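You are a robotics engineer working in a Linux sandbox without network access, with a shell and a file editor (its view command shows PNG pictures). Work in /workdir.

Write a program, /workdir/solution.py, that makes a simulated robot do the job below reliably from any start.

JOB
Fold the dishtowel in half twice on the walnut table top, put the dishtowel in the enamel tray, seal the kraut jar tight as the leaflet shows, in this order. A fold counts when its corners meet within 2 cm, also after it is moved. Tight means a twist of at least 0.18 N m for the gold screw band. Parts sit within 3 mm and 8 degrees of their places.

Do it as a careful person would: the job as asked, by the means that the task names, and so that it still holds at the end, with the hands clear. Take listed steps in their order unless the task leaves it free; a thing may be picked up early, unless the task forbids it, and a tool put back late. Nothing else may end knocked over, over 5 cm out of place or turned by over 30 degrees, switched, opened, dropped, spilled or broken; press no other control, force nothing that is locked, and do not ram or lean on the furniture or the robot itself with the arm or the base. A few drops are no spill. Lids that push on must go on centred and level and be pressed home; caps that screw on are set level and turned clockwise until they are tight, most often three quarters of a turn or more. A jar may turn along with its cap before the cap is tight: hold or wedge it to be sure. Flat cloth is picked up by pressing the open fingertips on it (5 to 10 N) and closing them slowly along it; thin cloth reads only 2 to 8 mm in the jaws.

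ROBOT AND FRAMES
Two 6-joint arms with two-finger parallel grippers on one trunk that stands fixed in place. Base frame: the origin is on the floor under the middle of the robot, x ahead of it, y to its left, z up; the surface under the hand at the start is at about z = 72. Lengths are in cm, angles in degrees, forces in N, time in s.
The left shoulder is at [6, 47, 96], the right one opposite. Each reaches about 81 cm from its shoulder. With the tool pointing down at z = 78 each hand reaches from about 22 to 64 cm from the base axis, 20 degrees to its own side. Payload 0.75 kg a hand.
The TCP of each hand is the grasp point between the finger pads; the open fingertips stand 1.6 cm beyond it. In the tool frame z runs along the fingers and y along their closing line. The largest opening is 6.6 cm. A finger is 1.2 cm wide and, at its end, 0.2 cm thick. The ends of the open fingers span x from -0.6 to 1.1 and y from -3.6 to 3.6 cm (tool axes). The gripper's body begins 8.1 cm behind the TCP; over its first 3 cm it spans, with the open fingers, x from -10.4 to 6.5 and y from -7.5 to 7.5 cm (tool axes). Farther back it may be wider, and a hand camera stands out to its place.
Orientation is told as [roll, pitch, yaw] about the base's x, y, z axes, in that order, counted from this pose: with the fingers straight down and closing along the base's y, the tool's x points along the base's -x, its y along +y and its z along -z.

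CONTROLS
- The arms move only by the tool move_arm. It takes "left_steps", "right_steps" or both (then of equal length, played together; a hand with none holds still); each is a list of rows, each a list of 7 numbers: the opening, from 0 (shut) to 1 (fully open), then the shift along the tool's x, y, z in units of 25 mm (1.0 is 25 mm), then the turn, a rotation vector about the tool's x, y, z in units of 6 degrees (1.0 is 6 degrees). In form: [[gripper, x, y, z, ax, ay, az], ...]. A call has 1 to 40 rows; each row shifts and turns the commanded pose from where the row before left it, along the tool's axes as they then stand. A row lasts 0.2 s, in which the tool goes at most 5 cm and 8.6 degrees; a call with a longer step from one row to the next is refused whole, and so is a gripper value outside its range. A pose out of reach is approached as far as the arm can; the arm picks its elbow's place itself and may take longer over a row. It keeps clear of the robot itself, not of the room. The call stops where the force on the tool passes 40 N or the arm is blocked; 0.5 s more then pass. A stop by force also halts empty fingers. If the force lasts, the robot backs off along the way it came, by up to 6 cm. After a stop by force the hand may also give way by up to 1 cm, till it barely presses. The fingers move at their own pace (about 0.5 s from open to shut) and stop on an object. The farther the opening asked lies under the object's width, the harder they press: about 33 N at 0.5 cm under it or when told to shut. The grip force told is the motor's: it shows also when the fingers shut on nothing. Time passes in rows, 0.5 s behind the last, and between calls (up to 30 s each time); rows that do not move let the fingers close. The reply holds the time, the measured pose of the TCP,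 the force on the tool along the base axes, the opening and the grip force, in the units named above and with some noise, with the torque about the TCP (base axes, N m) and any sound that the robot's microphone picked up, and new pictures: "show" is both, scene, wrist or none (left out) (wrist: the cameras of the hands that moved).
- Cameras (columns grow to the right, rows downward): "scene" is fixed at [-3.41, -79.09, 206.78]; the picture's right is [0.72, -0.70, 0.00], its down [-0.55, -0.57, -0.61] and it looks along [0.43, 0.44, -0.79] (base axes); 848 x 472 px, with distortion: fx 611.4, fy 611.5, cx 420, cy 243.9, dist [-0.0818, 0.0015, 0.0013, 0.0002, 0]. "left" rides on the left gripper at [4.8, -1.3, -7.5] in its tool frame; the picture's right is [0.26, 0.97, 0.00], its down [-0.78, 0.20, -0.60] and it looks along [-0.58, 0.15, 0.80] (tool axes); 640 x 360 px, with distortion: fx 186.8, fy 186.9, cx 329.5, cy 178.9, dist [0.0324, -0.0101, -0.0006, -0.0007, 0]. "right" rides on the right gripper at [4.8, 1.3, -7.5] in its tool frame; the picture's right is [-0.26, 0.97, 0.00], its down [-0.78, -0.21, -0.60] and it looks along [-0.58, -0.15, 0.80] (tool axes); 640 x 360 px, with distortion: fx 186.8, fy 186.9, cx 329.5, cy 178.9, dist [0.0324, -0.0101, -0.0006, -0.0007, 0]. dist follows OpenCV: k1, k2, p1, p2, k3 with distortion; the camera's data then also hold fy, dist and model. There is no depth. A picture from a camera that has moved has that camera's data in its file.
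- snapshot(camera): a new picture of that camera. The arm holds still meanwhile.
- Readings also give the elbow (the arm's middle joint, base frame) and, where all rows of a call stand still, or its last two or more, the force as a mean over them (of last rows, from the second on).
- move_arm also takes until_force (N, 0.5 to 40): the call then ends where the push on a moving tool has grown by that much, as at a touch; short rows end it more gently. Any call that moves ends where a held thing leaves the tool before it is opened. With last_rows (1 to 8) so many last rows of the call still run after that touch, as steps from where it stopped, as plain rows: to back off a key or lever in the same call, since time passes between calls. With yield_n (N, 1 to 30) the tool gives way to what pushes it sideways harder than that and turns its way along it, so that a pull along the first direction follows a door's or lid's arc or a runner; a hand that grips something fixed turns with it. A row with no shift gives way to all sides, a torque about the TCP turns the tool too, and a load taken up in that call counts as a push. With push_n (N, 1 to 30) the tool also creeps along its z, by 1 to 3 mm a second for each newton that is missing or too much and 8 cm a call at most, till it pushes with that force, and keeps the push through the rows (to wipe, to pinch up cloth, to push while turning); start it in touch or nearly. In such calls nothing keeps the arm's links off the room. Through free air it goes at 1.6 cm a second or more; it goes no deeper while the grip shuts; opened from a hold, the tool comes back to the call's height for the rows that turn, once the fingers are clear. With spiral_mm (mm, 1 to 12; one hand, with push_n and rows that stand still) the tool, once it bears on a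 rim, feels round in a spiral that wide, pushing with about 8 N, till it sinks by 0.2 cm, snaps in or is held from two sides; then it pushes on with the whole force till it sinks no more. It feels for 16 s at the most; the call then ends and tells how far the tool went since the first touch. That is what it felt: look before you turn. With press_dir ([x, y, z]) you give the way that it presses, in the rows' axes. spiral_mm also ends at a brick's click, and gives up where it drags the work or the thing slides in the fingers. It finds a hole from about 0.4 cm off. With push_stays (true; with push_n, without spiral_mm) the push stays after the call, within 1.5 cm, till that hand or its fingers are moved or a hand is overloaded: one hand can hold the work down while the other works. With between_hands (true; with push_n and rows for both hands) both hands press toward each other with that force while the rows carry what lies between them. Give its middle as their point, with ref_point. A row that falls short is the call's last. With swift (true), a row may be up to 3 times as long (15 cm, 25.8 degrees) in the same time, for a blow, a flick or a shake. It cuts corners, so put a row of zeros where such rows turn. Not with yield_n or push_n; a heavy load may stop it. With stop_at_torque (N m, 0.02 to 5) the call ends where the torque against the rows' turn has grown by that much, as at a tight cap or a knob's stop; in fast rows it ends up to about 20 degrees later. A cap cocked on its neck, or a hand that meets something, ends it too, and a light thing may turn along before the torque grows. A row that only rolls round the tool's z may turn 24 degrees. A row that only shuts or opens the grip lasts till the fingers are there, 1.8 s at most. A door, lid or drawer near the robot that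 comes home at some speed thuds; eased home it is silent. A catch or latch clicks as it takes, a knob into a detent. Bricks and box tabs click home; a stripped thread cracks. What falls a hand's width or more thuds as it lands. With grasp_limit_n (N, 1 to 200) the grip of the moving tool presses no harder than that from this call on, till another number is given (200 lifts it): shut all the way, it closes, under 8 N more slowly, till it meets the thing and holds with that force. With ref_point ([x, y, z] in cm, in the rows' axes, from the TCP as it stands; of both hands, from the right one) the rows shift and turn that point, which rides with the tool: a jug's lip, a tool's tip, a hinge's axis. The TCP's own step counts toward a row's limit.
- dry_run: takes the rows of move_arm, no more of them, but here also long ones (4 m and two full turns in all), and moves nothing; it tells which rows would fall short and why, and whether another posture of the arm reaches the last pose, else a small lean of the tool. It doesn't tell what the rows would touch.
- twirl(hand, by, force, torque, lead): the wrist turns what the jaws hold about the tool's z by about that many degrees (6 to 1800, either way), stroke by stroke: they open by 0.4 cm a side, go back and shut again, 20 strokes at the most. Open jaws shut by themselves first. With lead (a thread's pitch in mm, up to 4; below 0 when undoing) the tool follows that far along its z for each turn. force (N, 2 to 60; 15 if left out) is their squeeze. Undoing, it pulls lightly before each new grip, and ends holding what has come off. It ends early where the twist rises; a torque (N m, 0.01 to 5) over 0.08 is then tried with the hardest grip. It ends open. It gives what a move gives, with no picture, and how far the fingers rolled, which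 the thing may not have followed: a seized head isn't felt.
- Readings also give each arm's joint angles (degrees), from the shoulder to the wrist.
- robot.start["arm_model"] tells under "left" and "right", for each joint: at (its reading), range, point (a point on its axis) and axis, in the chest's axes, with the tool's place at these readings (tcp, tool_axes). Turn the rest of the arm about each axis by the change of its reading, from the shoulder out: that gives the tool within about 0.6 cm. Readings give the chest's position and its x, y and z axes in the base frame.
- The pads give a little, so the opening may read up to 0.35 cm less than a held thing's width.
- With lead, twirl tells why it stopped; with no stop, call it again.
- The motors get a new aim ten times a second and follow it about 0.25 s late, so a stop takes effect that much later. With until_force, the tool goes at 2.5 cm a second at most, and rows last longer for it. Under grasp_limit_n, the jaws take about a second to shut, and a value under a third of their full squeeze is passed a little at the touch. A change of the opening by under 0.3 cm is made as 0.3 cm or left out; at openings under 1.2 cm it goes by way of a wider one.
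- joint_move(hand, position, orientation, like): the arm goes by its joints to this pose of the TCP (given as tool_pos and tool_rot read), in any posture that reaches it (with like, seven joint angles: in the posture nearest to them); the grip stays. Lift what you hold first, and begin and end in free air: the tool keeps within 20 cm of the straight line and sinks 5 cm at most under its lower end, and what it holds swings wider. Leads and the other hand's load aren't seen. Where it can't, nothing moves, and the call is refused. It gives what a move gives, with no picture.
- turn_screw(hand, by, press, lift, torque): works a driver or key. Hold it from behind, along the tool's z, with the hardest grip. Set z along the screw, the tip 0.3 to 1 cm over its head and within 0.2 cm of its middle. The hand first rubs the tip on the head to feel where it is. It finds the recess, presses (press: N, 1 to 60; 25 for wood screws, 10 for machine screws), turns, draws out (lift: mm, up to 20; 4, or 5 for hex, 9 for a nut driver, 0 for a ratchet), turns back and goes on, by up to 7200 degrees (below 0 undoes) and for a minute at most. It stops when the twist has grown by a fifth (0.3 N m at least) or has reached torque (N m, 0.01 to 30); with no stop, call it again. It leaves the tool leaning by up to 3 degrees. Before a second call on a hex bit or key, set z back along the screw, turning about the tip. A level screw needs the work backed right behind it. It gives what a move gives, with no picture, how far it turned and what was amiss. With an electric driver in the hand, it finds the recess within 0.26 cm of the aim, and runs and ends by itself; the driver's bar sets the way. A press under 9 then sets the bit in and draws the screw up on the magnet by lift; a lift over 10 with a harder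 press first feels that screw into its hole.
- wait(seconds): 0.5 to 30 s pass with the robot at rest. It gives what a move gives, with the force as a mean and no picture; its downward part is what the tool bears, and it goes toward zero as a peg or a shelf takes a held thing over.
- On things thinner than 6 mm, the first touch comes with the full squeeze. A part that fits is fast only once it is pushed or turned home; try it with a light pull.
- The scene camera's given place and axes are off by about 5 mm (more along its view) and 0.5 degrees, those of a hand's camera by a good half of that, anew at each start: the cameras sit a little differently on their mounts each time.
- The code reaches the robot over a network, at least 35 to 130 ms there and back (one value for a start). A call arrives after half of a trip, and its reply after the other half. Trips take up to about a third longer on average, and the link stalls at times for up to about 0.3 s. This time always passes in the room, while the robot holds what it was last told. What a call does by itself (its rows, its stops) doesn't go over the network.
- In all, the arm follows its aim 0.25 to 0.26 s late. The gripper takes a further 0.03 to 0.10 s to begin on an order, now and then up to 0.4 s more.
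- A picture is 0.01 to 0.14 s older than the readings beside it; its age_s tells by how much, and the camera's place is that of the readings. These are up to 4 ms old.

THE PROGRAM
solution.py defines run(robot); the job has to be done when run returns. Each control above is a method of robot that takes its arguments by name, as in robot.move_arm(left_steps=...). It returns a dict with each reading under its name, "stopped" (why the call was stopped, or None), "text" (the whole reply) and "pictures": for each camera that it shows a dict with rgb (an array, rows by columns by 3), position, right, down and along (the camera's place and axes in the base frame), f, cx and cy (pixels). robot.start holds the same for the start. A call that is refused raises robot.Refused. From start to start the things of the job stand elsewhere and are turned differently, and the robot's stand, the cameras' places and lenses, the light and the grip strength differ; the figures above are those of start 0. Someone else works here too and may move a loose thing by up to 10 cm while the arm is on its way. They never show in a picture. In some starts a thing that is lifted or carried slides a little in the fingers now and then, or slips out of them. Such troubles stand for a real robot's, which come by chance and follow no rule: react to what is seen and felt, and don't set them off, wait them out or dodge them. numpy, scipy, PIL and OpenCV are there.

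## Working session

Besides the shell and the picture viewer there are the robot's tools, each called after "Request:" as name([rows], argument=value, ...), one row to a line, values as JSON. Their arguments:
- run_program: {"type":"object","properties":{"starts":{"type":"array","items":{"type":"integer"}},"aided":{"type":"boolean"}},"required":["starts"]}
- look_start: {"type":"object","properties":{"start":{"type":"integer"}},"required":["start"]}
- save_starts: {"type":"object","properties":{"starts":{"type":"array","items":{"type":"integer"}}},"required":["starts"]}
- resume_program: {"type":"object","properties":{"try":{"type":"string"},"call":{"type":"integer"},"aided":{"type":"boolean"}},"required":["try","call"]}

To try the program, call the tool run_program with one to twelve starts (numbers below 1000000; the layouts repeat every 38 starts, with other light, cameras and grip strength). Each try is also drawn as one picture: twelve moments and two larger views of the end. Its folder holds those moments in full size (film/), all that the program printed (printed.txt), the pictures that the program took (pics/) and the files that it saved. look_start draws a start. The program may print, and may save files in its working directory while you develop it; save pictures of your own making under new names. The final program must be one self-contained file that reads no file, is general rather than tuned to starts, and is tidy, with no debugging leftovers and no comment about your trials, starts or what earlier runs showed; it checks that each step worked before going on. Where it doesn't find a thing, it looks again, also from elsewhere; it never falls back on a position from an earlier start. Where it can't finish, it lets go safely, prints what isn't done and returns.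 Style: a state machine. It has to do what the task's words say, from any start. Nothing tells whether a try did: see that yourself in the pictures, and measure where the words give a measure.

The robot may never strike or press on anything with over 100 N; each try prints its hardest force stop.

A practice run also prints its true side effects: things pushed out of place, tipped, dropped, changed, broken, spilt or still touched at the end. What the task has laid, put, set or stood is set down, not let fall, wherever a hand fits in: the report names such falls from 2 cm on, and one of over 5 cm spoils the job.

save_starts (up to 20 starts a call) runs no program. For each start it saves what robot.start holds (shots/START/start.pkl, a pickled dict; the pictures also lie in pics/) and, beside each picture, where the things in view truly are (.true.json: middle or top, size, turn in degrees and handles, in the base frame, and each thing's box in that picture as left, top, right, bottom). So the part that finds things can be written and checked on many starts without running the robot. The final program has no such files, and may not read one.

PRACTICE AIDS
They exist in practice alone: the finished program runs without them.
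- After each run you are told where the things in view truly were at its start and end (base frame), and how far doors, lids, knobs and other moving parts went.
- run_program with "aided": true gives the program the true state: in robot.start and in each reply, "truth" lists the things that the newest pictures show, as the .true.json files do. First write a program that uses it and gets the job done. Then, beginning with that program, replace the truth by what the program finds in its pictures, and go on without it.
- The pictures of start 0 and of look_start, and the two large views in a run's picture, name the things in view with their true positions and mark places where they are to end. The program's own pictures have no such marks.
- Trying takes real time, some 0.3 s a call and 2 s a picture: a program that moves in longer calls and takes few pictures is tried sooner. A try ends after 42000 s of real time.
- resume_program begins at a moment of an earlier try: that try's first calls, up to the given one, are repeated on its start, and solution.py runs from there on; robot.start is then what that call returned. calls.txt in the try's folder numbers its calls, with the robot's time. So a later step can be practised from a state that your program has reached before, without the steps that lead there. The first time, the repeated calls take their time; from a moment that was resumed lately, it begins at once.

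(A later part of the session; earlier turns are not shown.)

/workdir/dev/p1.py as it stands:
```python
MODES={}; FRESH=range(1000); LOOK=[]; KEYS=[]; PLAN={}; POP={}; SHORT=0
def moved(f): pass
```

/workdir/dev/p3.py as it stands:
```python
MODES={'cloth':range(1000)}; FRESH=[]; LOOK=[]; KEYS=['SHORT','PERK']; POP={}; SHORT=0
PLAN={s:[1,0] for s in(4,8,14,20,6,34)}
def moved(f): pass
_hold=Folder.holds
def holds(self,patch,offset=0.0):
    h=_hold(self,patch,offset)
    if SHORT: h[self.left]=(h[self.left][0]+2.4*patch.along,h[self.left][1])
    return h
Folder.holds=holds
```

```bash
cd /workdir; ls; wc -l src/*; cat mk.sh mkfinal.sh
```

```text
bak_036
dev
mk.sh
mkfinal.sh
ov.py
ov.txt
ov2.py
pics
runs
shots
solution.py
src
start0
v
   314 src/a_base.py
   272 src/b_view.py
   111 src/c_rig.py
   212 src/d_body.py
   160 src/e_scene.py
   300 src/f_hand.py
   279 src/g_seal.py
   568 src/h_towel.py
   261 src/i_job.py
  2477 total
#!/bin/sh
# usage: mk.sh DEVFILE...
cd /workdir; (cat src/[a-y]_*.py; cat dev/harness.py; for f in "$@"; do cat dev/$f.py; done) > solution.py; python -c "import solution"
#!/bin/sh
# builds the clean solution.py (or the file given)
cd /workdir; out=${1:-solution.py}; cat src/[a-y]_*.py | grep -v '#DEV *$' > $out
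python3 - $out <<'P'
import sys,builtins,symtable,re
src=open(sys.argv[1]).read(); g={}; exec(compile(src,'s','exec'),g)
def walk(t):
    for s in t.get_symbols():
        if s.is_global() and s.is_referenced() and s.get_name() not in g and not hasattr(builtins,s.get_name()): print('UNDEFINED',s.get_name(),t.get_name())
        if t.get_type()=='function' and s.is_local() and s.is_assigned() and not s.is_referenced() and not s.is_parameter() and s.get_name()!='_' and not any(s.get_name() in [x.get_name() for x in c.get_symbols()] for c in t.get_children()): print('UNUSED LOCAL',s.get_name(),t.get_name())
    for c in t.get_children(): walk(c)
walk(symtable.symtable(src,'s','exec'))
for n in set(re.findall(r'def (\w+)',src))|{k for k in g if k.isupper()}:
    if len(re.findall(r'\b'+n+r'\b',src))<2 and not n.startswith('__'): print('UNUSED',n)
L=src.splitlines(); print(len(L),'lines; longest',max(map(len,L)),'; over 140:',sum(len(l)>140 for l in L), '; over 130:',sum(len(l)>130 for l in L))
P
```

```bash
cd /workdir; cat src/h_towel.py
```

```text
# ---------------------------------------------------------------- the towel

LENGTH, WIDTH = 40.2, 29.8      # of the open towel
BREADTH = 14.5                  # of the strip that the first fold makes
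PINCH = 5.0                     # from the ends of the first crease to the hands that hold it
TUCK = 5.3                      # how much cloth they gather there
DEPTH = 2.4                     # how far a finger reaches under an edge
INSET = 5.5                     # from the corners to where the strip's end is held
HEM = WIDTH / 2 - 4             # from the open towel's middle line to where it is pulled by
SCOOP = 2.8                     # how far a finger reaches under the second crease
TRAIL = 33.5                    # from the hand that drags the strip to its other end
PERK = 10                       # how far the left hand tips the first crease up while it hangs
SLIDE_ROLL, LAND_ROLL, SCOOP_ROLL = 46, 35, 42
ROUND_THE_CORNER = ((12.1, 2.2, 5), (11.7, 2, 30), (11.1, 1.8, 55), (10.3, 1.8, 75), (9.3, 1.8, 87))
LONGER, HIGH, OVER, BACK, SKEW_COST, LEAD, LIFT, ROLL2 = 0.85, 6, 3.0, 0.8, 0.6, 0.8, 1.7, 56


def level(v):
    return np.asarray(v, float) * (1, 1, 0)


def above(point, height):
    return at_height(point, TABLE + height)


def tip_way(point, heading, roll=0.0, tilt=0.0, opening=0.0):
    """The pose, and the opening, at which the lower fingertip is at a point."""
    axes = tool_axes(heading, 0, roll) @ turn(-Y * tilt)
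    tip = axes @ (0, -np.sign(roll) * opening / 2, FINGER) - UP * max(0.6 * axes[2, 0], -1.1 * axes[2, 0])
    return point - tip, axes, opening


def lower_tip(arm):
    """Where the lower fingertip of a hand is that is rolled over to its left."""
    position, axes = arm.pose
    return position + axes @ (0, -arm.width / 2, FINGER)


def eased(arm, way):
    """A pose turned about its fingertips as little as brings it within reach."""
    tip = way[0] + FINGER * way[1][:, 2]
    for lean in range(0, 31, 3):
        axes = turn(np.cross(unit(level(tip - arm.shoulder)), UP) * lean) @ way[1]
        if arm.stretch(tip - FINGER * axes[:, 2], axes) > 3.2:
            break
    return tip - FINGER * axes[:, 2], axes, *way[2:]


def pressing(way, force):
    return *way, -UP * force


def edge_points(views, start, end, reach, height, count=30):
    """Points of the towel's outline near a stretch that has the towel on its left."""
    steps = np.arange(-reach - 0.6, reach + 0.6, 0.1)
    points = np.linspace(above(start, height), above(end, height), count)[:, None] + steps[:, None] * unit(np.cross(end - start, UP))
    towel, seen = from_above(views, points, "towel")
    signs = (2 * towel - 1) * (seen > 0.02)
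    last = np.clip(np.cumsum(signs, 1).argmax(1), 5, len(steps) - 7)
    around = np.take_along_axis(signs, last[:, None] + np.arange(-5, 7), 1)
    return level(points[np.arange(len(points)), last][(around[:, :6].mean(1) > 0.4) & (around[:, 6:].mean(1) < -0.4)])


def towel_edge(views, start, end, reach=3.0, height=0.2, count=30):
    """Point and direction of the straight line that most of those points lie on."""
    points = edge_points(views, start, end, reach, height, count)
    if len(points) < 7:
        raise Trouble("an edge of the towel is not where it should be")
    a, b = points[np.array(np.triu_indices(len(points), 3))]
    misses = np.abs(np.sum((points - a[:, None]) * unit(np.cross(b - a, UP))[:, None], -1))
    points = points[misses[np.minimum(misses, 0.4).sum(1).argmin()] < 0.4]
    along = np.linalg.svd(points - points.mean(0))[2][0]
    return points.mean(0), unit(along) * np.sign(along @ (end - start))


def crossing(first, second):
    return first[0] + first[1] * np.cross(second[0] - first[0], second[1])[2] / np.cross(first[1], second[1])[2]


class Patch:
    """A rectangle on the table. Its length runs along its heading; the towel's open edge is on its left."""

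    def __init__(self, middle, heading, length, breadth):
        self.middle, self.heading, self.length, self.breadth = level(middle), heading, length, breadth
        self.along, self.across = toward(heading), toward(heading + 90)

    def at(self, along, across=0.0):
        return self.middle + along * self.along + across * self.across

    def corners(self):
        return [self.at(a * self.length / 2, b * self.breadth / 2) for a, b in ((-1, -1), (1, -1), (1, 1), (-1, 1))]

    def points(self):
        spread = grid((-0.5, -0.5), (0.51, 0.51), 1 / 12, 0).reshape(-1, 3) * (self.length, self.breadth, 0)
        return above(self.middle, 0.7) + spread @ turn(UP * self.heading).T

    def sides(self, trim=0.08):
        corners = self.corners()
        return [(a + trim * (b - a), b + trim * (a - b)) for a, b in zip(corners, np.roll(corners, -1, 0))]

    def fitted(self, views, heights):
        """The rectangle nearest to the towel's outline, whose sides lie at these heights."""
        edges = [towel_edge(views, *side, 3, height) for side, height in zip(self.sides(), heights)]
        a, b, c, d = (crossing(edges[k - 1], edges[k]) for k in range(4))
        along = unit(b - a + c - d)
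        return Patch((a + b + c + d) / 4, bearing(along), norm(b - a + c - d) / 2, np.cross(along, d - a + c - b)[2] / 2)

    def placed(self, views):
        """The same rectangle, shifted and turned onto the towel's outline."""
        patch, sides = self, [edge_points(views, *side, 3, 0.2) for side in self.sides()]
        points, side = np.vstack(sides), np.repeat(range(4), [len(side) for side in sides])
        lengthwise, sign = side % 2 == 0, np.array([-1, 1, 1, -1])[side]
        for scale in (3, 2, 1, 0.6, 0.4, 0.4):
            along, across = (points - patch.middle) @ patch.along, (points - patch.middle) @ patch.across
            misses = np.where(lengthwise, across - sign * self.breadth / 2, along - sign * self.length / 2)
            rows = np.c_[~lengthwise, lengthwise, lengthwise * np.radians(along)]
            weighted = rows.T / (1 + (misses / scale) ** 2)
            change = np.linalg.solve(weighted @ rows + 0.01 * np.eye(3), weighted @ misses)
            patch = Patch(patch.at(*change[:2]), patch.heading + change[2], self.length, self.breadth)
        if np.bincount(side[np.abs(misses) < 0.8], minlength=4).min() < 5:
            raise Trouble("the towel is not where it was")
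        return patch


class Folder:
    """Folds the towel twice and lays it in the tray.

    Both hands pinch up the towel's middle line and lay the doubled sheet down as a strip. The right
    hand slides a finger round to the strip's end and turns that end over onto the other. It then
    takes the packet by the second crease and draws it over the tray's rim.
    """

    def __init__(self, handler):
        self.handler, self.rig, self.scene = handler, handler.rig, handler.scene
        self.left, self.right = self.rig.arms
        self.patch = None                           # the towel, strip or packet, as it lies
        self.near = self.strip = self.laid = None   # where the towel, the strip and the packet are to lie
        self.tipped = {}                            # the tilts of the hands on the first crease
        self.inset = INSET

    def clearance(self, patch, overhang=1.5):
        """How far a patch is from the nearest thing, or from hanging over the table's edge."""
        points = patch.points()
        self.scene.forget_hand()
        return min(self.scene.gaps(points).min(), points[:, 0].min() - self.scene.near_edge + overhang)

    def fits(self, arm, way):
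        return arm.stretch(*way[:2]) > 3 and self.scene.room(way[:2], way[2]) >= 0 and arm.reaches(*way[:2])

    def rolled_way(self, point, heading, roll, opening=0.0):
        """As tip_way for the right hand, with as much of the roll as its reach and the tray allow."""
        ways = [tip_way(point, heading, roll * share, 0, opening) for share in np.linspace(1, 0.05, 20)]
        body = hand_points(round(opening, 1))[0]
        body = body[body[:, 2] < -1]
        for way in ways:
            if self.right.stretch(*way[:2]) > 4.2 and self.scene.boxes["tray"].distance(body @ way[1].T + way[0]).min() > 0.4:
                return way
        return eased(self.right, ways[-1])

    def least_tilt(self, arm, point, heading, opening):
        """How far a hand has to be tipped, for reach and room, with both fingertips at a point; or None."""
        for tilt in (*range(0, 44, 3), -4, -8):
            way = tip_way(above(point, 0.3), heading, 0, tilt, opening)
            if arm.stretch(*way[:2]) > 3.6 and self.fits(arm, way):
                return tilt
        return None

    def look_down(self, arm, spot, distance=24, steep=10, heading=None):
        return self.handler.look_at(arm, above(spot, 0), distance, steep, bearing(spot - arm.shoulder) if heading is None else heading)

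    def find(self, views):
        middle, axes, contrast = find_rectangle(views, "towel", (WIDTH, LENGTH), TABLE, ((14, -50), (82, 45)))
        if contrast < 0.5:
            raise Trouble("the towel is not to be seen lying open")
        self.patch = Patch(middle, bearing(axes[:, 1]), LENGTH, WIDTH).placed(views).placed(views)

    def leans_on(self, body, views):
        """Whether the towel is drawn back from a body that stands within its outline, so that it rests against it."""
        towel, points = self.patch, grid(body.middle - 3.5, body.middle + 3.5, 0.25, TABLE + 0.1).reshape(-1, 3)
        within = np.abs((points - towel.middle) @ np.c_[towel.along, towel.across]) < (LENGTH / 2 - 0.8, WIDTH / 2 - 0.8)
        points, bare = points[within.all(1) & (body.distance(points) > 0.5)], 0
        for view in views * bool(len(points)):
            likeness, seen = from_above([view], points, "towel")
            hidden = body.hides(points, view.eye) | body.moved(UP * 0.4).hides(points, view.eye)
            bare += np.count_nonzero((likeness < 0.15) & (seen > 0.02) & ~hidden)
        return bare > 15

    # Planning the folds

    def holds(self, patch, offset=0.0):
        """For each hand its point on a line along the patch, and its heading."""
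        return {arm: (patch.at(side * (LENGTH / 2 - PINCH), offset), patch.heading - 90 - 90 * side)
                for arm, side in ((self.left, 1), (self.right, -1))}

    def tilts(self, patch, offset=0.0, opening=TUCK):
        """How each hand has to be tipped to stand on a line along the patch; or None."""
        self.scene.forget_hand()
        tilts = {arm: self.least_tilt(arm, *hold, opening) for arm, hold in self.holds(patch, offset).items()}
        return None if None in tilts.values() else tilts

    def pinch_place(self):
        """Where the towel is best pulled to, for both hands to stand upright on its middle line; or None."""
        start, options = self.patch, []
        for back, aside in itertools.product(range(0, 15, 2), range(-6, 7, 2)):
            goal, way = (Patch(start.middle + share * np.array([-back, aside, 0]), start.heading, LENGTH, WIDTH) for share in (1, 0.5))
            if abs(aside) <= back and (not back or (self.clearance(goal, 3) > 0.3 and self.clearance(way, 3) > 0)):
                if (tilts := self.tilts(goal)) and (not back or (self.tilts(start, HEM, 3) and self.tilts(goal, HEM, 3))):
                    options.append((max(map(abs, tilts.values())) + 3 * bool(back) + 0.2 * (back + abs(aside)), goal))
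                    if options[0][0] == 0:
                        break
        return min(options, key=lambda option: option[0], default=(0, None))[1]

    def landing_roll(self, end, heading):
        """How far the right hand can roll over where it lays one end of the strip on the other."""
        ways = {roll: tip_way(above(end - DEPTH * toward(heading), 1.0), heading - 90, -roll) for roll in range(LAND_ROLL, -50, -3)}
        return next((roll for roll, way in ways.items() if self.right.stretch(*way[:2]) > 4.2), -60)

    def second_place(self, strip):
        """Cost and place for the strip's left end during the second fold: near the right hand, off the tray."""
        options = []
        for drag in range(2, 26, 2):
            end = strip.at(LENGTH / 2 - drag)
            gap = self.scene.boxes["tray"].distance(Patch(end - 20 * strip.along, strip.heading, 1, BREADTH).points()).min()
            if gap < 1:
                break
            options.append((LAND_ROLL - self.landing_roll(end, strip.heading) + 6 * (gap < 6) + 0.1 * drag, end))
        return min(options, key=lambda option: option[0], default=(99, None))

    def strip_place(self, towel):
        """Where the first fold is best laid; or None."""
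        options = []
        for x, y, heading in itertools.product(np.arange(31, 50, 1.5), np.arange(-7, 7.1, 1), (82, 90, 98)):
            strip = Patch((x, towel.middle[1] + y, 0), heading, LENGTH + 1.4, BREADTH + 1)
            if (gap := self.clearance(strip)) > 0.4:
                cost = 8 * max(2.5 - gap, 0) + 0.4 * abs(x - 35.5) + 0.5 * abs(y) + 0.2 * abs(heading - 90)
                options.append((cost + self.second_place(strip)[0], Patch(strip.middle, heading, LENGTH, BREADTH)))
        for _, strip in sorted(options, key=lambda option: option[0]):
            ends = [tip_way(above(strip.at(1.8 - LENGTH / 2, BREADTH / 2 - inset), 0.4), strip.heading - 90, 33, 0, opening)
                    for inset, opening in ((INSET, 0), (INSET, JAWS), (BREADTH - 5, JAWS))]
            if all(self.fits(self.right, way) for way in ends):
                return strip
        return None

    def plan(self):
        """Choose the places for the first fold. Returns whether there is room for it."""
        self.near = self.pinch_place()
        self.strip = self.near and self.strip_place(self.near)
        if self.strip: log('plan', (self.near.middle - self.patch.middle)[:2], list(self.tilts(self.near).values()), self.strip.middle[:2], self.strip.heading, round(self.clearance(self.strip), 1), round(self.second_place(self.strip)[0])) #DEV
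        return bool(self.strip)

    # The first fold

    def stroke(self, arm, goal, offset):
        """Poses over and on the towel at which a hand begins and ends a slide, with the least tilt."""
        side, options = np.sign(arm.shoulder[1]), []
        self.scene.forget_hand()
        for inset, swung in itertools.product((PINCH, PINCH + 4), (90, 45)):
            stands = [(patch.at(side * (LENGTH / 2 - inset), offset), patch.heading - 90 - swung * side) for patch in (self.patch, goal)]
            if None not in (tilts := [self.least_tilt(arm, *stand, 3) for stand in stands]):
                options.append((max(tilts), [eased(arm, tip_way(above(point, height), heading, 0, tilt, 3))
                                             for (point, heading), tilt in zip(stands, tilts) for height in (7, 0.3)]))
        if not options:
            raise Trouble("there is no room for a hand on the towel")
        return min(options, key=lambda option: option[0])[1]

    def slide(self, goal, offset):
        """Press both hands on a line along the towel, and slide them as the towel would go to another place."""
< truncated lines 270-339 >
... raise Trouble("an end of the towel has turned up")

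    def crease_ways(self, middle, heading, height, roll=0.0):
        """For both hands the pose that holds the first crease taut over a line.

        In the air the left hand tips the crease's end up: drooping, it would tuck the lower corner under.
        """
        line, ways = Patch(middle, heading, 0, 0), {}
        for arm, (point, facing) in self.holds(line).items():
            perk = PERK * (arm is self.left and height > 5)
            point = above(point + (0.35 + 0.035 * perk) * unit(point - line.middle), height)
            ways[arm] = eased(arm, tip_way(point, facing, roll * np.sign(arm.shoulder[1]), self.tipped[arm] - perk))
        return ways

    def move_both(self, stages, **options):
        self.rig.move({arm: [stage[arm] for stage in stages] for arm in self.rig.arms}, free=False, **options)
        if min(arm.width for arm in self.rig.arms) < 0.1:
            raise Trouble("the towel has slipped out")

    def lay_strip(self):
        """Lift the pinched line till the sheet hangs doubled, and lay the sheet down away from the robot."""
        tip = self.right.goal[0] + FINGER * self.right.goal[1][:, 2]
        start = Patch(tip + (LENGTH / 2 - PINCH) * self.patch.along, self.patch.heading, 0, 0)
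        strip, hang = self.strip, WIDTH / 2 - 2
        way, turning = strip.at(0, BREADTH / 2 + 3.6) - start.middle, strip.heading - start.heading
        self.move_both([self.crease_ways(start.middle, start.heading, height) for height in (4, hang / 2, hang + 2)], speed=9)
        self.move_both([self.crease_ways(start.middle + way * share, start.heading + turning * share, hang + height, -10 * share)
                        for share, height in ((0.2, 4), (0.7, 4), (1, 2))], speed=10, still=3)
        self.move_both([self.crease_ways(strip.at(0, BREADTH / 2 - inset), strip.heading, height, roll) for inset, height, roll
                        in ((-3.6, hang + 1.2, -10), (-0.6, hang - 1.8, -10), (3.4, hang - 4.5, 0), (11.3, 3, 0), (13.3, 0.8, 0))], speed=8)
        self.patch = strip
        note(self, 'laid') #DEV
        breadths = self.to_edge([self.rig.look(arm) for arm in self.rig.arms], strip.sides()[2])
        log('breadths', breadths) #DEV
        if np.abs(breadths - 13).max() > 2.5:
            raise Trouble("the doubled towel does not lie straight")

    # The second fold

    def under_way(self, inset, depth, swung, opening=JAWS, height=0.4):
        """The right hand with a finger under the strip, this far from its open edge and from its right end."""
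        point = self.patch.at(depth - LENGTH / 2, BREADTH / 2 - inset)
        return self.rolled_way(above(point, height), self.patch.heading - swung, SLIDE_ROLL, opening)

    def corner_inset(self):
        """How far the strip's corner is to the side of the lower fingertip."""
        view, offsets = self.rig.look(self.right), grid((-6, 0), (6, 10), 0.1, 0)
        towel, seen = from_above([view], above(lower_tip(self.right), 1.5) + offsets @ turn(UP * self.patch.heading).T, "towel")
        cloth = offsets[ndimage.binary_opening((towel > 0.5) & (seen > 0.02), iterations=3)]
        if len(cloth) < 400:
            raise Trouble("the strip's end is not at the fingers")
        log('corner', cloth[np.argmax(cloth @ (-0.8, 1, 0))][:2]) #DEV
        return cloth[np.argmax(cloth @ (-0.8, 1, 0)), 1]

    def get_under(self):
        """Open the right hand on the first crease so that one finger stays under it."""
        self.rig.move({self.right: [self.under_way(13.3, PINCH - 0.35, 0, 0)]}, speed=8, free=False)
        self.rig.move({self.right: [self.under_way(13.3, PINCH - 0.35, 0)]}, speed=3, free=False, still=2, may_stop=True)
        log('roll', round(angle(self.right.goal[1][:, 2], -UP))) #DEV

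    def get_under_again(self):
        self.handler.travel(self.right, self.under_way(17, PINCH, 0, height=3)[:2], JAWS)
        self.rig.move({self.right: [self.under_way(inset, PINCH, 0, height=0.3) for inset in (17, 13)]}, speed=4, free=False, may_stop=True)

    def take_end(self):
        """Work the finger that is under the crease round to the strip's end, and grip there."""
        rig, left, right, inset = self.rig, self.left, self.right, INSET
        rig.move({right: [self.under_way(*ROUND_THE_CORNER[0])]}, speed=5, free=False)
        rig.move({right: [self.under_way(*step) for step in ROUND_THE_CORNER[1:]]}, speed=7, free=False)
        rig.move({right: [self.under_way(inset + 1, 1.8, 90), self.under_way(inset, DEPTH, 90)]}, speed=5, free=False)
        while (seen := self.corner_inset()) > 5.4 and inset > 1.5:
            inset -= seen - 4.5
            rig.move({right: [self.under_way(inset, DEPTH, 90)]}, speed=4, free=False, still=1)
        corner = lower_tip(right) + self.patch.across * (seen - 0.2)
        note(self, 'slid') #DEV
        rig.move({right: [self.under_way(inset, DEPTH, 90, JAWS * share) for share in (0.66, 0.33, 0)]},
                 speed=3, free=False, still=3, may_stop=True)
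        if rig.stopped:
            rig.grip([right], 0, 0)
        if right.width < 0.15:
            raise Trouble("the strip's end is not in the fingers")
        self.inset = (corner - lower_tip(right)) @ self.patch.across
        rig.grip([left], 1.5, 3)
        rig.move({left: [raised(left.goal, 1.5), eased(left, raised(left.goal, 4)), eased(left, (*raised(left.goal, 8), JAWS))]}, speed=10)
        note(self, 'gripped') #DEV

    def left_end(self, end):
        """The corner at the strip's left end, as the left hand's camera finds it near a point."""
        along, across = self.patch.along, self.patch.across
        corner = end + across * BREADTH / 2
        for distance, steep in ((22, 30), (28, 15)):
            views = [self.look_down(self.left, end - 2 * along + 3 * across, distance, steep, -70)]
            with contextlib.suppress(Trouble):
                return crossing(towel_edge(views, corner - 1.5 * along, corner - 13 * along, 4),
                                towel_edge(views, corner - 12 * across, corner - 1.5 * across, 5))
        raise Trouble("the strip's left end is not to be seen")

    def turn_over(self):
        """Drag the strip toward the right hand, then lay the held end on the other."""
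        rig, arm, strip = self.rig, self.right, self.patch
        start, end = level(arm.goal[0] + FINGER * arm.goal[1][:, 2]), self.second_place(strip)[1]
        far = start + strip.along * ((end - start) @ strip.along - TRAIL)
        rig.move({arm: [tip_way(above(point, height), strip.heading - 90, roll) for point, height, roll
                        in ((start + 2 * strip.along, 6, 30), ((start + far) / 2 + 2 * strip.along, 12, 28), (far, 15, 25))]}, speed=10)
        corner = self.left_end(end)
        note(self, 'dragged'); true_left(self, corner, strip.heading) #DEV
        self.handler.park(self.left)
        target = corner - (0.65 - LONGER + DEPTH) * strip.along - (self.inset + 0.4) * strip.across
        heading = bearing(target - far)
        along, flap = toward(heading), LENGTH / 2 - DEPTH - 1
        log('landing', target, heading, self.landing_roll(target + DEPTH * along, heading)) #DEV

        def way(share):
            point = above(target - along * flap * (1 - share), 1.0 + (flap - 0.6) * (1 - share ** 1.2) ** (1 / 1.2))
            return self.rolled_way(point, heading - 90, -min(LAND_ROLL, 75 * share))

        rig.move({arm: [tip_way(above(target - along * (flap + 7), flap + 0.8), heading - 90, 15)] + [way(share) for share in (0, 0.15, 0.3, 0.45)]},
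                 speed=9)
        rig.move({arm: [way(share) for share in (0.6, 0.75, 0.87, 0.95, 1)]}, speed=7, free=False, still=1, may_stop=True)
        note(self, 'landed', rig.look(arm)) #DEV
        if arm.width < 0.1:
            raise Trouble("the strip's end has slipped out")
        rig.move({arm: [self.rolled_way(above(target + along * out, height), heading - 90, -LAND_ROLL * share, opening)
                        for out, height, share, opening in ((0, 1, 1, 1.2), (0, 1, 1, 2.5), (DEPTH + 0.7, 1.2, 1, 2.5), (DEPTH + 1, 7, 0.5, JAWS))]},
                 speed=5, free=False)
        self.patch = Patch(corner - 10 * along - toward(heading + 90) * BREADTH / 2, heading, LENGTH / 2, BREADTH)

    def find_packet(self, floor=0.0):
        """Measure the packet, near where it should be."""
        packet, views = self.patch, []
        for distance, spin in ((22, 0), (28, 45)):
            views.append(self.look_down(self.right, packet.at(-3, 2), distance, 10, bearing(packet.middle - self.right.shoulder) + spin))
            note(self, 'packet') #DEV
            if spin:
                middle, axes, _ = find_rectangle(views, "towel", (LENGTH / 2, BREADTH), TABLE + 0.6, (packet.middle - 30, packet.middle + 30))
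                packet = Patch(middle, packet.heading + wrap(bearing(axes[:, 0]) - packet.heading, 180), LENGTH / 2, BREADTH)
            with contextlib.suppress(Trouble):
                self.patch = packet.fitted(views, np.add((1, 0.3, 0.3, 1.2), floor))
                note(self, 'fitted') #DEV
                return self.patch
        raise Trouble("the folded towel is not to be seen")

    # Into the tray

    def scoop_way(self, packet, depth, height=0.3, opening=6.0, roll=SCOOP_ROLL):
        """The right hand with a finger this far under the second crease."""
        return self.rolled_way(above(packet.at(depth - packet.length / 2), height), packet.heading - 90, roll, opening)

    def shove_tilt(self, packet):
        return self.least_tilt(self.right, packet.at(-2), packet.heading - 90, 5.0)

    def tray_way(self, along, height, roll, opening=0.0, skew=0.0):
        """The right hand on the line of the packet's place in the tray, counted from where it lays the crease."""
        point = self.laid.at(SCOOP - self.laid.length / 2 + along)
        return self.rolled_way(above(point, height), self.laid.heading + skew - 90, roll, opening)

    def plan_entry(self):
        """A place beside the tray from which the packet can be drawn in, and its place in the tray."""
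        tray, packet, options = self.scene.boxes["tray"], self.patch, []
        side, trail = bearing(tray.axes[:, 1] * np.sign(tray.axes[1, 1])), packet.length / 2 - SCOOP
        self.scene.forget_hand()
        for (swung, aside), skew in itertools.product(((0, 0), (0, 1.5), (0, 3), (70, 0), (80, 0), (90, 0)), range(0, 51, 10)):
            laid = Patch(tray.middle + aside * toward(side + 90) + 2 * bool(swung) * toward(side + swung), side + swung, packet.length, BREADTH)
            heading = laid.heading + skew * np.sign(90 - laid.heading)
            for away in range(26, 38):
                stage = Patch(laid.at(away - trail) + trail * toward(heading), heading, packet.length, packet.breadth)
                start = tip_way(above(stage.at(-2.8 - stage.length / 2), 0.3), heading - 90, SCOOP_ROLL - 6, 0, 6.0)
                if (gap := self.clearance(stage, 2)) > 0.5 and self.scene.room(start[:2], 6.0) >= 0:
                    cost = norm(stage.middle - packet.middle) + 0.2 * abs(heading - packet.heading) + SKEW_COST * skew
                    options.append((cost + 3 * max(3 - gap, 0) + (aside - 1.5) ** 2 / 2, stage, laid))
                    break
        for least_roll, (_, stage, laid) in itertools.product((33, 0), sorted(options, key=lambda option: option[0])):
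            way = self.scoop_way(stage, SCOOP)
            if angle(way[1][:, 1], -UP) > 90 + least_roll and self.fits(self.right, way) and self.shove_tilt(stage) in range(-8, 30):
                return stage, laid
        raise Trouble("there is no room for the packet beside the tray")

    def shove(self, goal):
        """Press on the packet and slide it to another place."""
        rig, arm, packet = self.rig, self.right, self.patch
        tilt = max(self.shove_tilt(patch) or 0 for patch in (packet, goal))
        first, last = ([eased(arm, tip_way(above(patch.at(-2), height), patch.heading - 90, 0, tilt, 5.0)) for height in (7, 0.5)]
                       for patch in (packet, goal))
        log('shove', (goal.middle - packet.middle)[:2].round(), round(goal.heading - packet.heading), tilt) #DEV
        self.handler.travel(arm, first[0][:2], 5.0)
        rig.move({arm: [first[1], pressing(first[1], 7), pressing(last[1], 7), last[1], last[0]]}, speed=6, free=False)
        self.patch = goal

    def bring_beside_tray(self):
        stage, self.laid = self.plan_entry()
        for _ in range(3):
            if norm(stage.middle - self.patch.middle) + 0.2 * abs(stage.heading - self.patch.heading) < 2:
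                break
            self.shove(stage)
            self.find_packet()

    def scoop(self):
        rig, arm, packet = self.rig, self.right, self.patch
        self.handler.travel(arm, self.scoop_way(packet, -1.8, 3)[:2], 6.0)
        rig.move({arm: [self.scoop_way(packet, -1.8)]}, speed=4, still=1)
        rig.settle([arm], 0.1, 3)
        rig.move({arm: [self.scoop_way(packet, SCOOP - LEAD)]}, speed=4, free=False, still=1, may_stop=True)
        rig.move({arm: [self.scoop_way(packet, SCOOP - LEAD * min(opening / 2.4, 1), LIFT, opening, ROLL2) for opening in (4.8, 3.6, 2.4, 1.2, 0)]},
                 speed=2, free=False, still=3, may_stop=True)
        if rig.stopped:
            rig.grip([arm], 0, 0)
        note(self, 'taken', rig.look(arm)) #DEV
        if arm.width < 0.2:
            raise Trouble("the packet is not in the fingers")

    def drag_in(self):
        """Draw the packet by its crease over the tray's rim until its corners are down, and let go."""
        rig, arm, packet, laid = self.rig, self.right, self.patch, self.laid
        away, skew = (packet.at(-packet.length / 2) - laid.at(-laid.length / 2)) @ laid.along, packet.heading - laid.heading
        log('tray', round(laid.heading), round(away), round(skew), round(angle(arm.goal[1][:, 2], -UP))) #DEV
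        rig.move({arm: [self.scoop_way(packet, SCOOP, 3, 0)]
                  + [self.tray_way(along, HIGH, 35, 0, skew * np.exp((along - away) / 10)) for along in np.linspace(away - 2, 8.4, 4)]},
                 speed=6, free=False)
        note(self, 'hanging') #DEV
        rig.move({arm: [self.tray_way(*step) for step in ((0, 4.5, 30), (-OVER, 4.2, 25))]}, speed=6, free=False)
        note(self, 'over') #DEV
        rig.move({arm: [self.tray_way(*step) for step in ((-BACK - 0.7, 3, 18), (-BACK, 1.8, 12))]}, speed=5, free=False, still=1)
        self.patch = laid
        rig.move({arm: [self.tray_way(*step) for step in
                        ((-BACK, 1.8, 12, 1.5), (-BACK, 1.8, 12, 3.5), (-BACK - 1.3, 3.5, 25, 3.5), (-BACK - 3, 5, 25, 3.5), (-BACK - 3, 9, 10, JAWS))]},
                 speed=6, free=False)

    def in_tray(self):
        tray = self.scene.boxes["tray"]
        return bool(np.all(np.abs((self.patch.points() - tray.middle) @ tray.axes)[:, :2] < tray.half[:2] + 2.5))
```

```bash
cd /workdir; sed -n 268,342p src/h_towel.py; grep -n "on_plane\|SHORT" src/* dev/z2.py dev/p1.py dev/p3.py dev/harness.py; cat src/[a-y]_*.py | grep -v '#DEV *$' | awk 'length>138 {print length": "$0}'
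```

```text
    def slide(self, goal, offset):
        """Press both hands on a line along the towel, and slide them as the towel would go to another place."""
        ways = {arm: self.stroke(arm, goal, offset) for arm in self.rig.arms}
        for arm in ways:
            self.handler.travel(arm, ways[arm][0][:2], 3)
        self.rig.move({arm: [first, pressing(first, 6), pressing(last, 6), last, over] for arm, (_, first, over, last) in ways.items()},
                      speed=6, free=False)

    def draw_near(self):
        """Pull the towel by its near hem to where it is to be pinched."""
        if norm(self.near.middle - self.patch.middle) > 1:
            self.slide(self.near, HEM)
            self.patch = self.near

    def smooth(self):
        """Pull the towel's two halves apart, so that a ridge along its middle opens."""
        for side in (-1, 1):
            with contextlib.suppress(Trouble):
                self.slide(Patch(self.patch.at(0, 4.5 * side), self.patch.heading, LENGTH, WIDTH), 6.5 * side)
            note(self, 'raised') #DEV

    def pinch_way(self, arm, height, opening=TUCK):
        point, heading = self.holds(self.patch, 0.2)[arm]
        point = point + POP.get(arm.name, 0) * self.patch.across #DEV
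        return eased(arm, tip_way(above(point, height), heading, 0, self.tipped[arm], opening))

    def hover(self):
        """Bring both hands over the towel's middle line, and look where it is exactly."""
        self.tipped = self.tilts(self.patch)
        views = [self.handler.travel(arm, self.pinch_way(arm, 14)[:2], TUCK, look=True) for arm in self.rig.arms]
        self.patch = self.patch.placed(views)
        self.tipped = self.tilts(self.patch) or self.tipped
        note(self, 'flat') #DEV

    def to_edge(self, views, side):
        """How far each hand is from an edge of the towel that is expected on a stretch."""
        point, along = towel_edge(views, *side, count=70)
        return np.array([np.cross(along, arm.pose[0] + FINGER * arm.pose[1][:, 2] - point)[2] for arm in self.rig.arms])

    def pinch(self):
        """Pinch up the towel's middle line near both its ends."""
        rig, way, empty = self.rig, self.pinch_way, self.rig.arms
        rig.move({arm: [way(arm, 6), way(arm, 3)] for arm in empty}, still=1)
        rig.settle(empty, 0.2, 2)
        for force in (13, 18, 22):
            rig.move({arm: [way(arm, 0.2), pressing(way(arm, 0.2), force)] for arm in empty}, speed=5, free=False, still=1, may_stop=True)
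            rig.grip(empty, *np.linspace(TUCK, 0, 5)[1:], 0, grasp_limit_n=200)
            if rig.stopped:
                rig.grip(empty, 0, 0)
            rig.move({arm: [way(arm, 0.2, 0), way(arm, 1.4, 0)] for arm in empty}, speed=6, free=False, still=1, may_stop=True)
            if not (empty := [arm for arm in rig.arms if arm.width < 0.1]):
                break
            rig.grip(empty, TUCK, TUCK)
        else:
            raise Trouble("the towel does not come up in the fingers")
        POP.clear(); moved(self) #DEV
        self.check_pinch([rig.look(arm) for arm in rig.arms])

    def check_pinch(self, views):
        """Both hems must have come in alike, and the ridge must run on beyond each hand."""
        hems = Patch(self.patch.middle, self.patch.heading, LENGTH, WIDTH - TUCK).sides(0.02)[::2]
        far, near = (WIDTH / 2 - self.to_edge(views, hem) for hem in hems)
        log('hems near', near, 'far', far) #DEV
        if np.any(near + far > 6.1) or np.any(np.abs(near - far) > 1.5):
            raise Trouble("the fingers have gathered the towel unevenly")
        for view, (point, heading) in zip(views, self.holds(self.patch).values()):
            beyond = above(point, 1.5) - grid((2.5, -1.5), (4.1, 1.6), 0.25, 0) @ turn(UP * heading).T
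            towel, seen = from_above([view], beyond, "towel")
            log('ridge', round(np.mean(towel[seen > 0.02] > 0.25), 2)) #DEV
            if SHORT and view.arm is self.left: continue #DEV
            if np.mean(towel[seen > 0.02] > 0.25) < 0.48:
                raise Trouble("an end of the towel has turned up")

    def crease_ways(self, middle, heading, height, roll=0.0):
        """For both hands the pose that holds the first crease taut over a line.
src/b_view.py:90:    def on_plane(self, pixels, z):
src/h_towel.py:337:            if SHORT and view.arm is self.left: continue #DEV
dev/p1.py:1:MODES={}; FRESH=range(1000); LOOK=[]; KEYS=[]; PLAN={}; POP={}; SHORT=0
dev/p3.py:1:MODES={'cloth':range(1000)}; FRESH=[]; LOOK=[]; KEYS=['SHORT','PERK']; POP={}; SHORT=0
dev/p3.py:7:    if SHORT: h[self.left]=(h[self.left][0]+2.4*patch.along,h[self.left][1])
dev/harness.py:20:                if 'out of reach' in key: log('   SHORT', key[:10], str(r[key])[:200])
140:         spots = [spot for spot in likely_spots(name, views, *area, 6) if self.boxes["leaflet foot"].distance(at_height(spot, TABLE)) > -0.9]
139:         cost = (0.03 * way + np.maximum(reach - 49, 0) ** 2 / 4 + np.maximum(8 - gaps, 0) ** 2 / 3 + 0.3 * np.maximum(points[:, 0] - 46, 0)
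139:                 rig.move({arm: [pose, (*pose, None, -UP * (1.5 if self.part in ("weight", "bell") else 3))]}, speed=2, free=False, still=2)
140:                         in ((-3.6, hang + 1.2, -10), (-0.6, hang - 1.8, -10), (3.4, hang - 4.5, 0), (11.3, 3, 0), (13.3, 0.8, 0))], speed=8)
140:         self.rig.move({self.right: [self.under_way(inset, PINCH, 0, height=0.3) for inset in (17, 13)]}, speed=4, free=False, may_stop=True)
139:         rig.move({left: [raised(left.goal, 1.5), eased(left, raised(left.goal, 4)), eased(left, (*raised(left.goal, 8), JAWS))]}, speed=10)
149:         rig.move({arm: [tip_way(above(target - along * (flap + 7), flap + 0.8), heading - 90, 15)] + [way(share) for share in (0, 0.15, 0.3, 0.45)]},
149:                         for out, height, share, opening in ((0, 1, 1, 1.2), (0, 1, 1, 2.5), (DEPTH + 0.7, 1.2, 1, 2.5), (DEPTH + 1, 7, 0.5, JAWS))]},
142:                 middle, axes, _ = find_rectangle(views, "towel", (LENGTH / 2, BREADTH), TABLE + 0.6, (packet.middle - 30, packet.middle + 30))
144:             laid = Patch(tray.middle + aside * toward(side + 90) + 2 * bool(swung) * toward(side + swung), side + swung, packet.length, BREADTH)
148:         rig.move({arm: [self.scoop_way(packet, SCOOP - LEAD * min(opening / 2.4, 1), LIFT, opening, ROLL2) for opening in (4.8, 3.6, 2.4, 1.2, 0)]},
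153:                         ((-BACK, 1.8, 12, 1.5), (-BACK, 1.8, 12, 3.5), (-BACK - 1.3, 3.5, 25, 3.5), (-BACK - 3, 5, 25, 3.5), (-BACK - 3, 9, 10, JAWS))]},
```

```bash
cd /workdir; cat src/i_job.py; cat dev/p1.py; grep -n "LONGER\|HIGH\b\|OVER\b\|BACK\b\|SKEW_COST\|LEAD\b\|LIFT\b\|ROLL2" src/* dev/z2.py dev/harness.py | cut -c1-110
```

```text
# ---------------------------------------------------------------- the state machine

TASKS = ["fold the dishtowel once", "fold it a second time", "lay it in the tray", "seal the jar"]
MOST_TROUBLES = 5       # for one state of the towel's work, or for one part of the jar


class Job:
    """Each state is a method that returns the next state. A state that meets trouble is followed by its remedy."""

    def __init__(self, robot):
        self.rig, self.scene = Rig(robot), Scene()
        self.handler = Handler(self.rig, self.scene)
        self.folder, self.sealer = Folder(self.handler), Sealer(self.handler)
        self.views, self.undone, self.afresh, self.troubles = [], list(TASKS), False, collections.Counter()
        self.props = set()      # parts that the towel rests against; it would fall in a heap if they were taken away
        self.remedies = {
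            self.survey: self.survey, self.find_parts: self.find_parts,
            self.find_towel: self.look_for_towel, self.look_for_towel: self.look_for_towel,
            self.make_room: self.drop_and_make_room, self.drop_and_make_room: self.drop_and_make_room,
            self.reach_towel: self.look_for_towel, self.pinch_towel: self.smooth_towel, self.smooth_towel: self.smooth_towel,
            self.fold_once: self.fold_anew, self.take_end: self.take_end_again, self.take_end_again: self.take_end_again,
            self.fold_again: self.check_packet,
            self.check_packet: self.check_packet, self.stage_packet: self.check_packet, self.lay_in_tray: self.check_packet,
            self.check_tray: self.check_tray, self.place_jar: self.place_jar, self.locate_jar: self.locate_jar,
            self.fetch: self.regain_part, self.line_up: self.regain_part, self.insert: self.regain_part,
            self.regain_part: self.regain_part, self.screw: self.leave_band, self.finish: self.redo_part,
            self.withdraw: self.withdraw,
        }

    @property
    def step(self):
        return len(self.undone), len(self.sealer.stack)

    def run(self):
        state = self.survey
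        while state:
            log('STATE', state.__name__) #DEV
            try:
                state = state()
            except (Trouble, self.rig.robot.Refused, ValueError, LookupError, cv2.error) as trouble:
                print(f"{state.__name__}: {trouble}")
                log('TROUBLE', state.__name__, trouble, '' if isinstance(trouble, Trouble) else traceback.format_exc()) #DEV
                self.troubles[self.step] += 1
                if state == self.give_up:
                    break
                state = self.remedies.get(state, self.give_up) if self.troubles[self.step] <= MOST_TROUBLES else self.give_up
                state = on_trouble(self, state) #DEV
        print("Not done: " + "; ".join(self.undone) if self.undone else "The job is done.")

    def done(self, task):
        self.undone = [other for other in self.undone if other != TASKS[task]]

    def free_hand(self, arm):
        """Open a hand that is at the towel, and raise it."""
        self.rig.grip([arm], JAWS, JAWS)
        if arm.pose[0][2] < TABLE + 12:
            self.rig.move({arm: [eased(arm, raised(arm.pose, 8))]}, speed=8, free=False, may_stop=True)

    # Looking round

    def survey(self):
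        self.views += survey(self.rig)
        features = calibrate(self.rig.arms, self.views)
        for arm in self.rig.arms:
            balance_white(arm, self.views)
            arm.goal = arm.pose
        self.scene.near_edge = find_near_edge(self.views)
        self.scene.boxes |= find_leaflet(features)
        self.scene.add_tray(self.views)
        return self.find_parts

    def find_parts(self):
        self.handler.park(self.rig.right)
        views = self.handler.overview()
        for name in SHAPES:
            if not self.scene.search(name, views):
                self.scene.search(name, views + self.views)
            log(describe(self.scene.bodies[name]) if name in self.scene.bodies else 'MISSING ' + name) #DEV
        self.scene.add_board(views)
        if "jar" not in self.scene.bodies:
            raise Trouble("the jar is not to be seen")
        return self.find_towel

    def find_towel(self):
        self.folder.find(self.views)
        return self.make_room

    def look_for_towel(self):
        self.views = []
        for arm in self.rig.arms:
            self.free_hand(arm)
        for arm, side in zip(self.rig.arms, (1, -1)):
            self.views += [self.folder.look_down(arm, np.array([x, 12 * side, 0]), 28) for x in (36, 54)]
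            self.handler.park(arm)
        return self.find_towel

    # The towel

    def make_room(self):
        """Move the nearest part away for as long as one is on the towel or the folding has no room."""
        towel, bodies = self.folder.patch, self.scene.bodies
        area = Box(above(towel.middle, 0), (LENGTH, WIDTH, 0), turn(UP * towel.heading))
        gap, name = min((area.distance(bodies[name].hull()).min(), name) for name in PARTS if name in bodies and name not in self.props)
        if gap > np.interp(self.troubles[self.step], (1, 2, 3, 4), (1.0, 0.05, 0.05, -10)) and self.folder.plan():
            return self.reach_towel
        if gap > 7:
            raise Trouble("there is no room to fold the towel")
        log('clearing', name, round(gap, 1)) #DEV
        self.handler.park(self.rig.right)
        body = self.handler.inspect(name)
        if self.folder.leans_on(body, self.handler.close_views):
            log('props the towel') #DEV
            self.props.add(name)
            if self.folder.plan():
                return self.make_room
        self.scene.boxes["towel"] = Box(area.middle - 8 * X, (LENGTH + 4, WIDTH + 20, 0), area.axes)
        try:
            self.handler.relay(body, self.handler.jar_route()[-1])
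        finally:
            del self.scene.boxes["towel"]
        return self.make_room

    def drop_and_make_room(self):
        self.handler.set_aside()
        return self.make_room

    def reach_towel(self):
        self.folder.draw_near()
        self.folder.hover()
        return self.pinch_towel

    def pinch_towel(self):
        self.folder.pinch()
        return self.fold_once

    def smooth_towel(self):
        for arm in self.rig.arms:
            self.free_hand(arm)
        self.folder.smooth()
        self.look_for_towel()
        return self.find_towel()

    def fold_once(self):
        self.folder.lay_strip()
        self.done(0)
        return self.take_end

    def fold_anew(self):
        return self.fold_once if min(arm.width for arm in self.rig.arms) > 0.1 else self.look_for_towel

    def take_end(self):
        self.folder.get_under()
        self.folder.take_end()
        return self.fold_again

    def take_end_again(self):
        self.free_hand(self.rig.right)
        self.folder.get_under_again()
        self.folder.take_end()
        return self.fold_again

    def fold_again(self):
        self.folder.turn_over()
        return self.check_packet

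    def check_packet(self):
        if self.rig.right.opening < JAWS or self.rig.right.pose[0][2] < TABLE + 5:
            self.free_hand(self.rig.right)
        packet = self.folder.find_packet()
        if abs(packet.length - LENGTH / 2) < 2.5 and abs(packet.breadth - BREADTH) < 2.5:
            self.done(1)
        return self.check_tray if self.folder.in_tray() else self.stage_packet

    def stage_packet(self):
        self.folder.bring_beside_tray()
        return self.lay_in_tray

    def lay_in_tray(self):
        self.folder.scoop()
        self.folder.drag_in()
        return self.check_tray

    def check_tray(self):
        self.folder.find_packet(0.4)
        if self.folder.in_tray():
            self.done(2)
        self.handler.park(self.rig.right)
        return self.place_jar

    # The jar

    def place_jar(self):
        self.handler.set_aside()
        self.handler.move_jar()
        return self.locate_jar

    def locate_jar(self):
        self.sealer.locate()
        return self.fetch

    def fetch(self):
        self.afresh = False
        self.sealer.fetch()
        return self.line_up

    def line_up(self):
        self.sealer.line_up(self.afresh)
        return self.insert

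    def insert(self):
        self.sealer.insert()
        if self.sealer.part == "band":
            return self.screw
        self.sealer.let_go()
        return self.finish

    def regain_part(self):
        """Lift the part for a new try, or find out where it has gone."""
        if self.handler.load and self.handler.holds():
            self.sealer.back_off()
            self.afresh = True
            return self.line_up
        self.handler.set_aside()
        return self.fetch if self.sealer.part in self.scene.bodies else self.finish

    def screw(self):
        return self.finish if self.sealer.screw() else self.screw

    def leave_band(self):
        if self.handler.load:
            self.sealer.let_go()
        return self.screw

    def finish(self):
        self.sealer.finish()
        if len(self.sealer.stack) < len(SHAPES):
            return self.fetch
        self.done(3)
        return self.withdraw

    def redo_part(self):
        """Go on screwing a band that is on the jar; take any other part anew."""
        return self.screw if self.sealer.part == "band" and "band" in self.scene.bodies else self.fetch

    # The end

    def withdraw(self):
        for arm in self.rig.arms:
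            self.handler.park(arm)

    def give_up(self):
        with contextlib.suppress(Trouble):
            self.handler.set_aside()
        for arm in self.rig.arms:
            self.free_hand(arm)


def run(robot):
    Job(robot).run()
MODES={}; FRESH=range(1000); LOOK=[]; KEYS=[]; PLAN={}; POP={}; SHORT=0
def moved(f): pass
src/h_towel.py:17:LONGER, HIGH, OVER, BACK, SKEW_COST, LEAD, LIFT, ROLL2 = 0.85, 6, 3.0, 0.8, 0.6, 0.8, 1.7, 5
src/h_towel.py:446:        target = corner - (0.65 - LONGER + DEPTH) * strip.along - (self.inset + 0.4) * stri
src/h_towel.py:507:                    cost = norm(stage.middle - packet.middle) + 0.2 * abs(heading - packet.
src/h_towel.py:540:        rig.move({arm: [self.scoop_way(packet, SCOOP - LEAD)]}, speed=4, free=False, still=
src/h_towel.py:541:        rig.move({arm: [self.scoop_way(packet, SCOOP - LEAD * min(opening / 2.4, 1), LIFT, 
src/h_towel.py:555:                  + [self.tray_way(along, HIGH, 35, 0, skew * np.exp((along - away) / 10)) 
src/h_towel.py:558:        rig.move({arm: [self.tray_way(*step) for step in ((0, 4.5, 30), (-OVER, 4.2, 25))]}
src/h_towel.py:560:        rig.move({arm: [self.tray_way(*step) for step in ((-BACK - 0.7, 3, 18), (-BACK, 1.8
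src/h_towel.py:563:                        ((-BACK, 1.8, 12, 1.5), (-BACK, 1.8, 12, 3.5), (-BACK - 1.3, 3.5, 2
```

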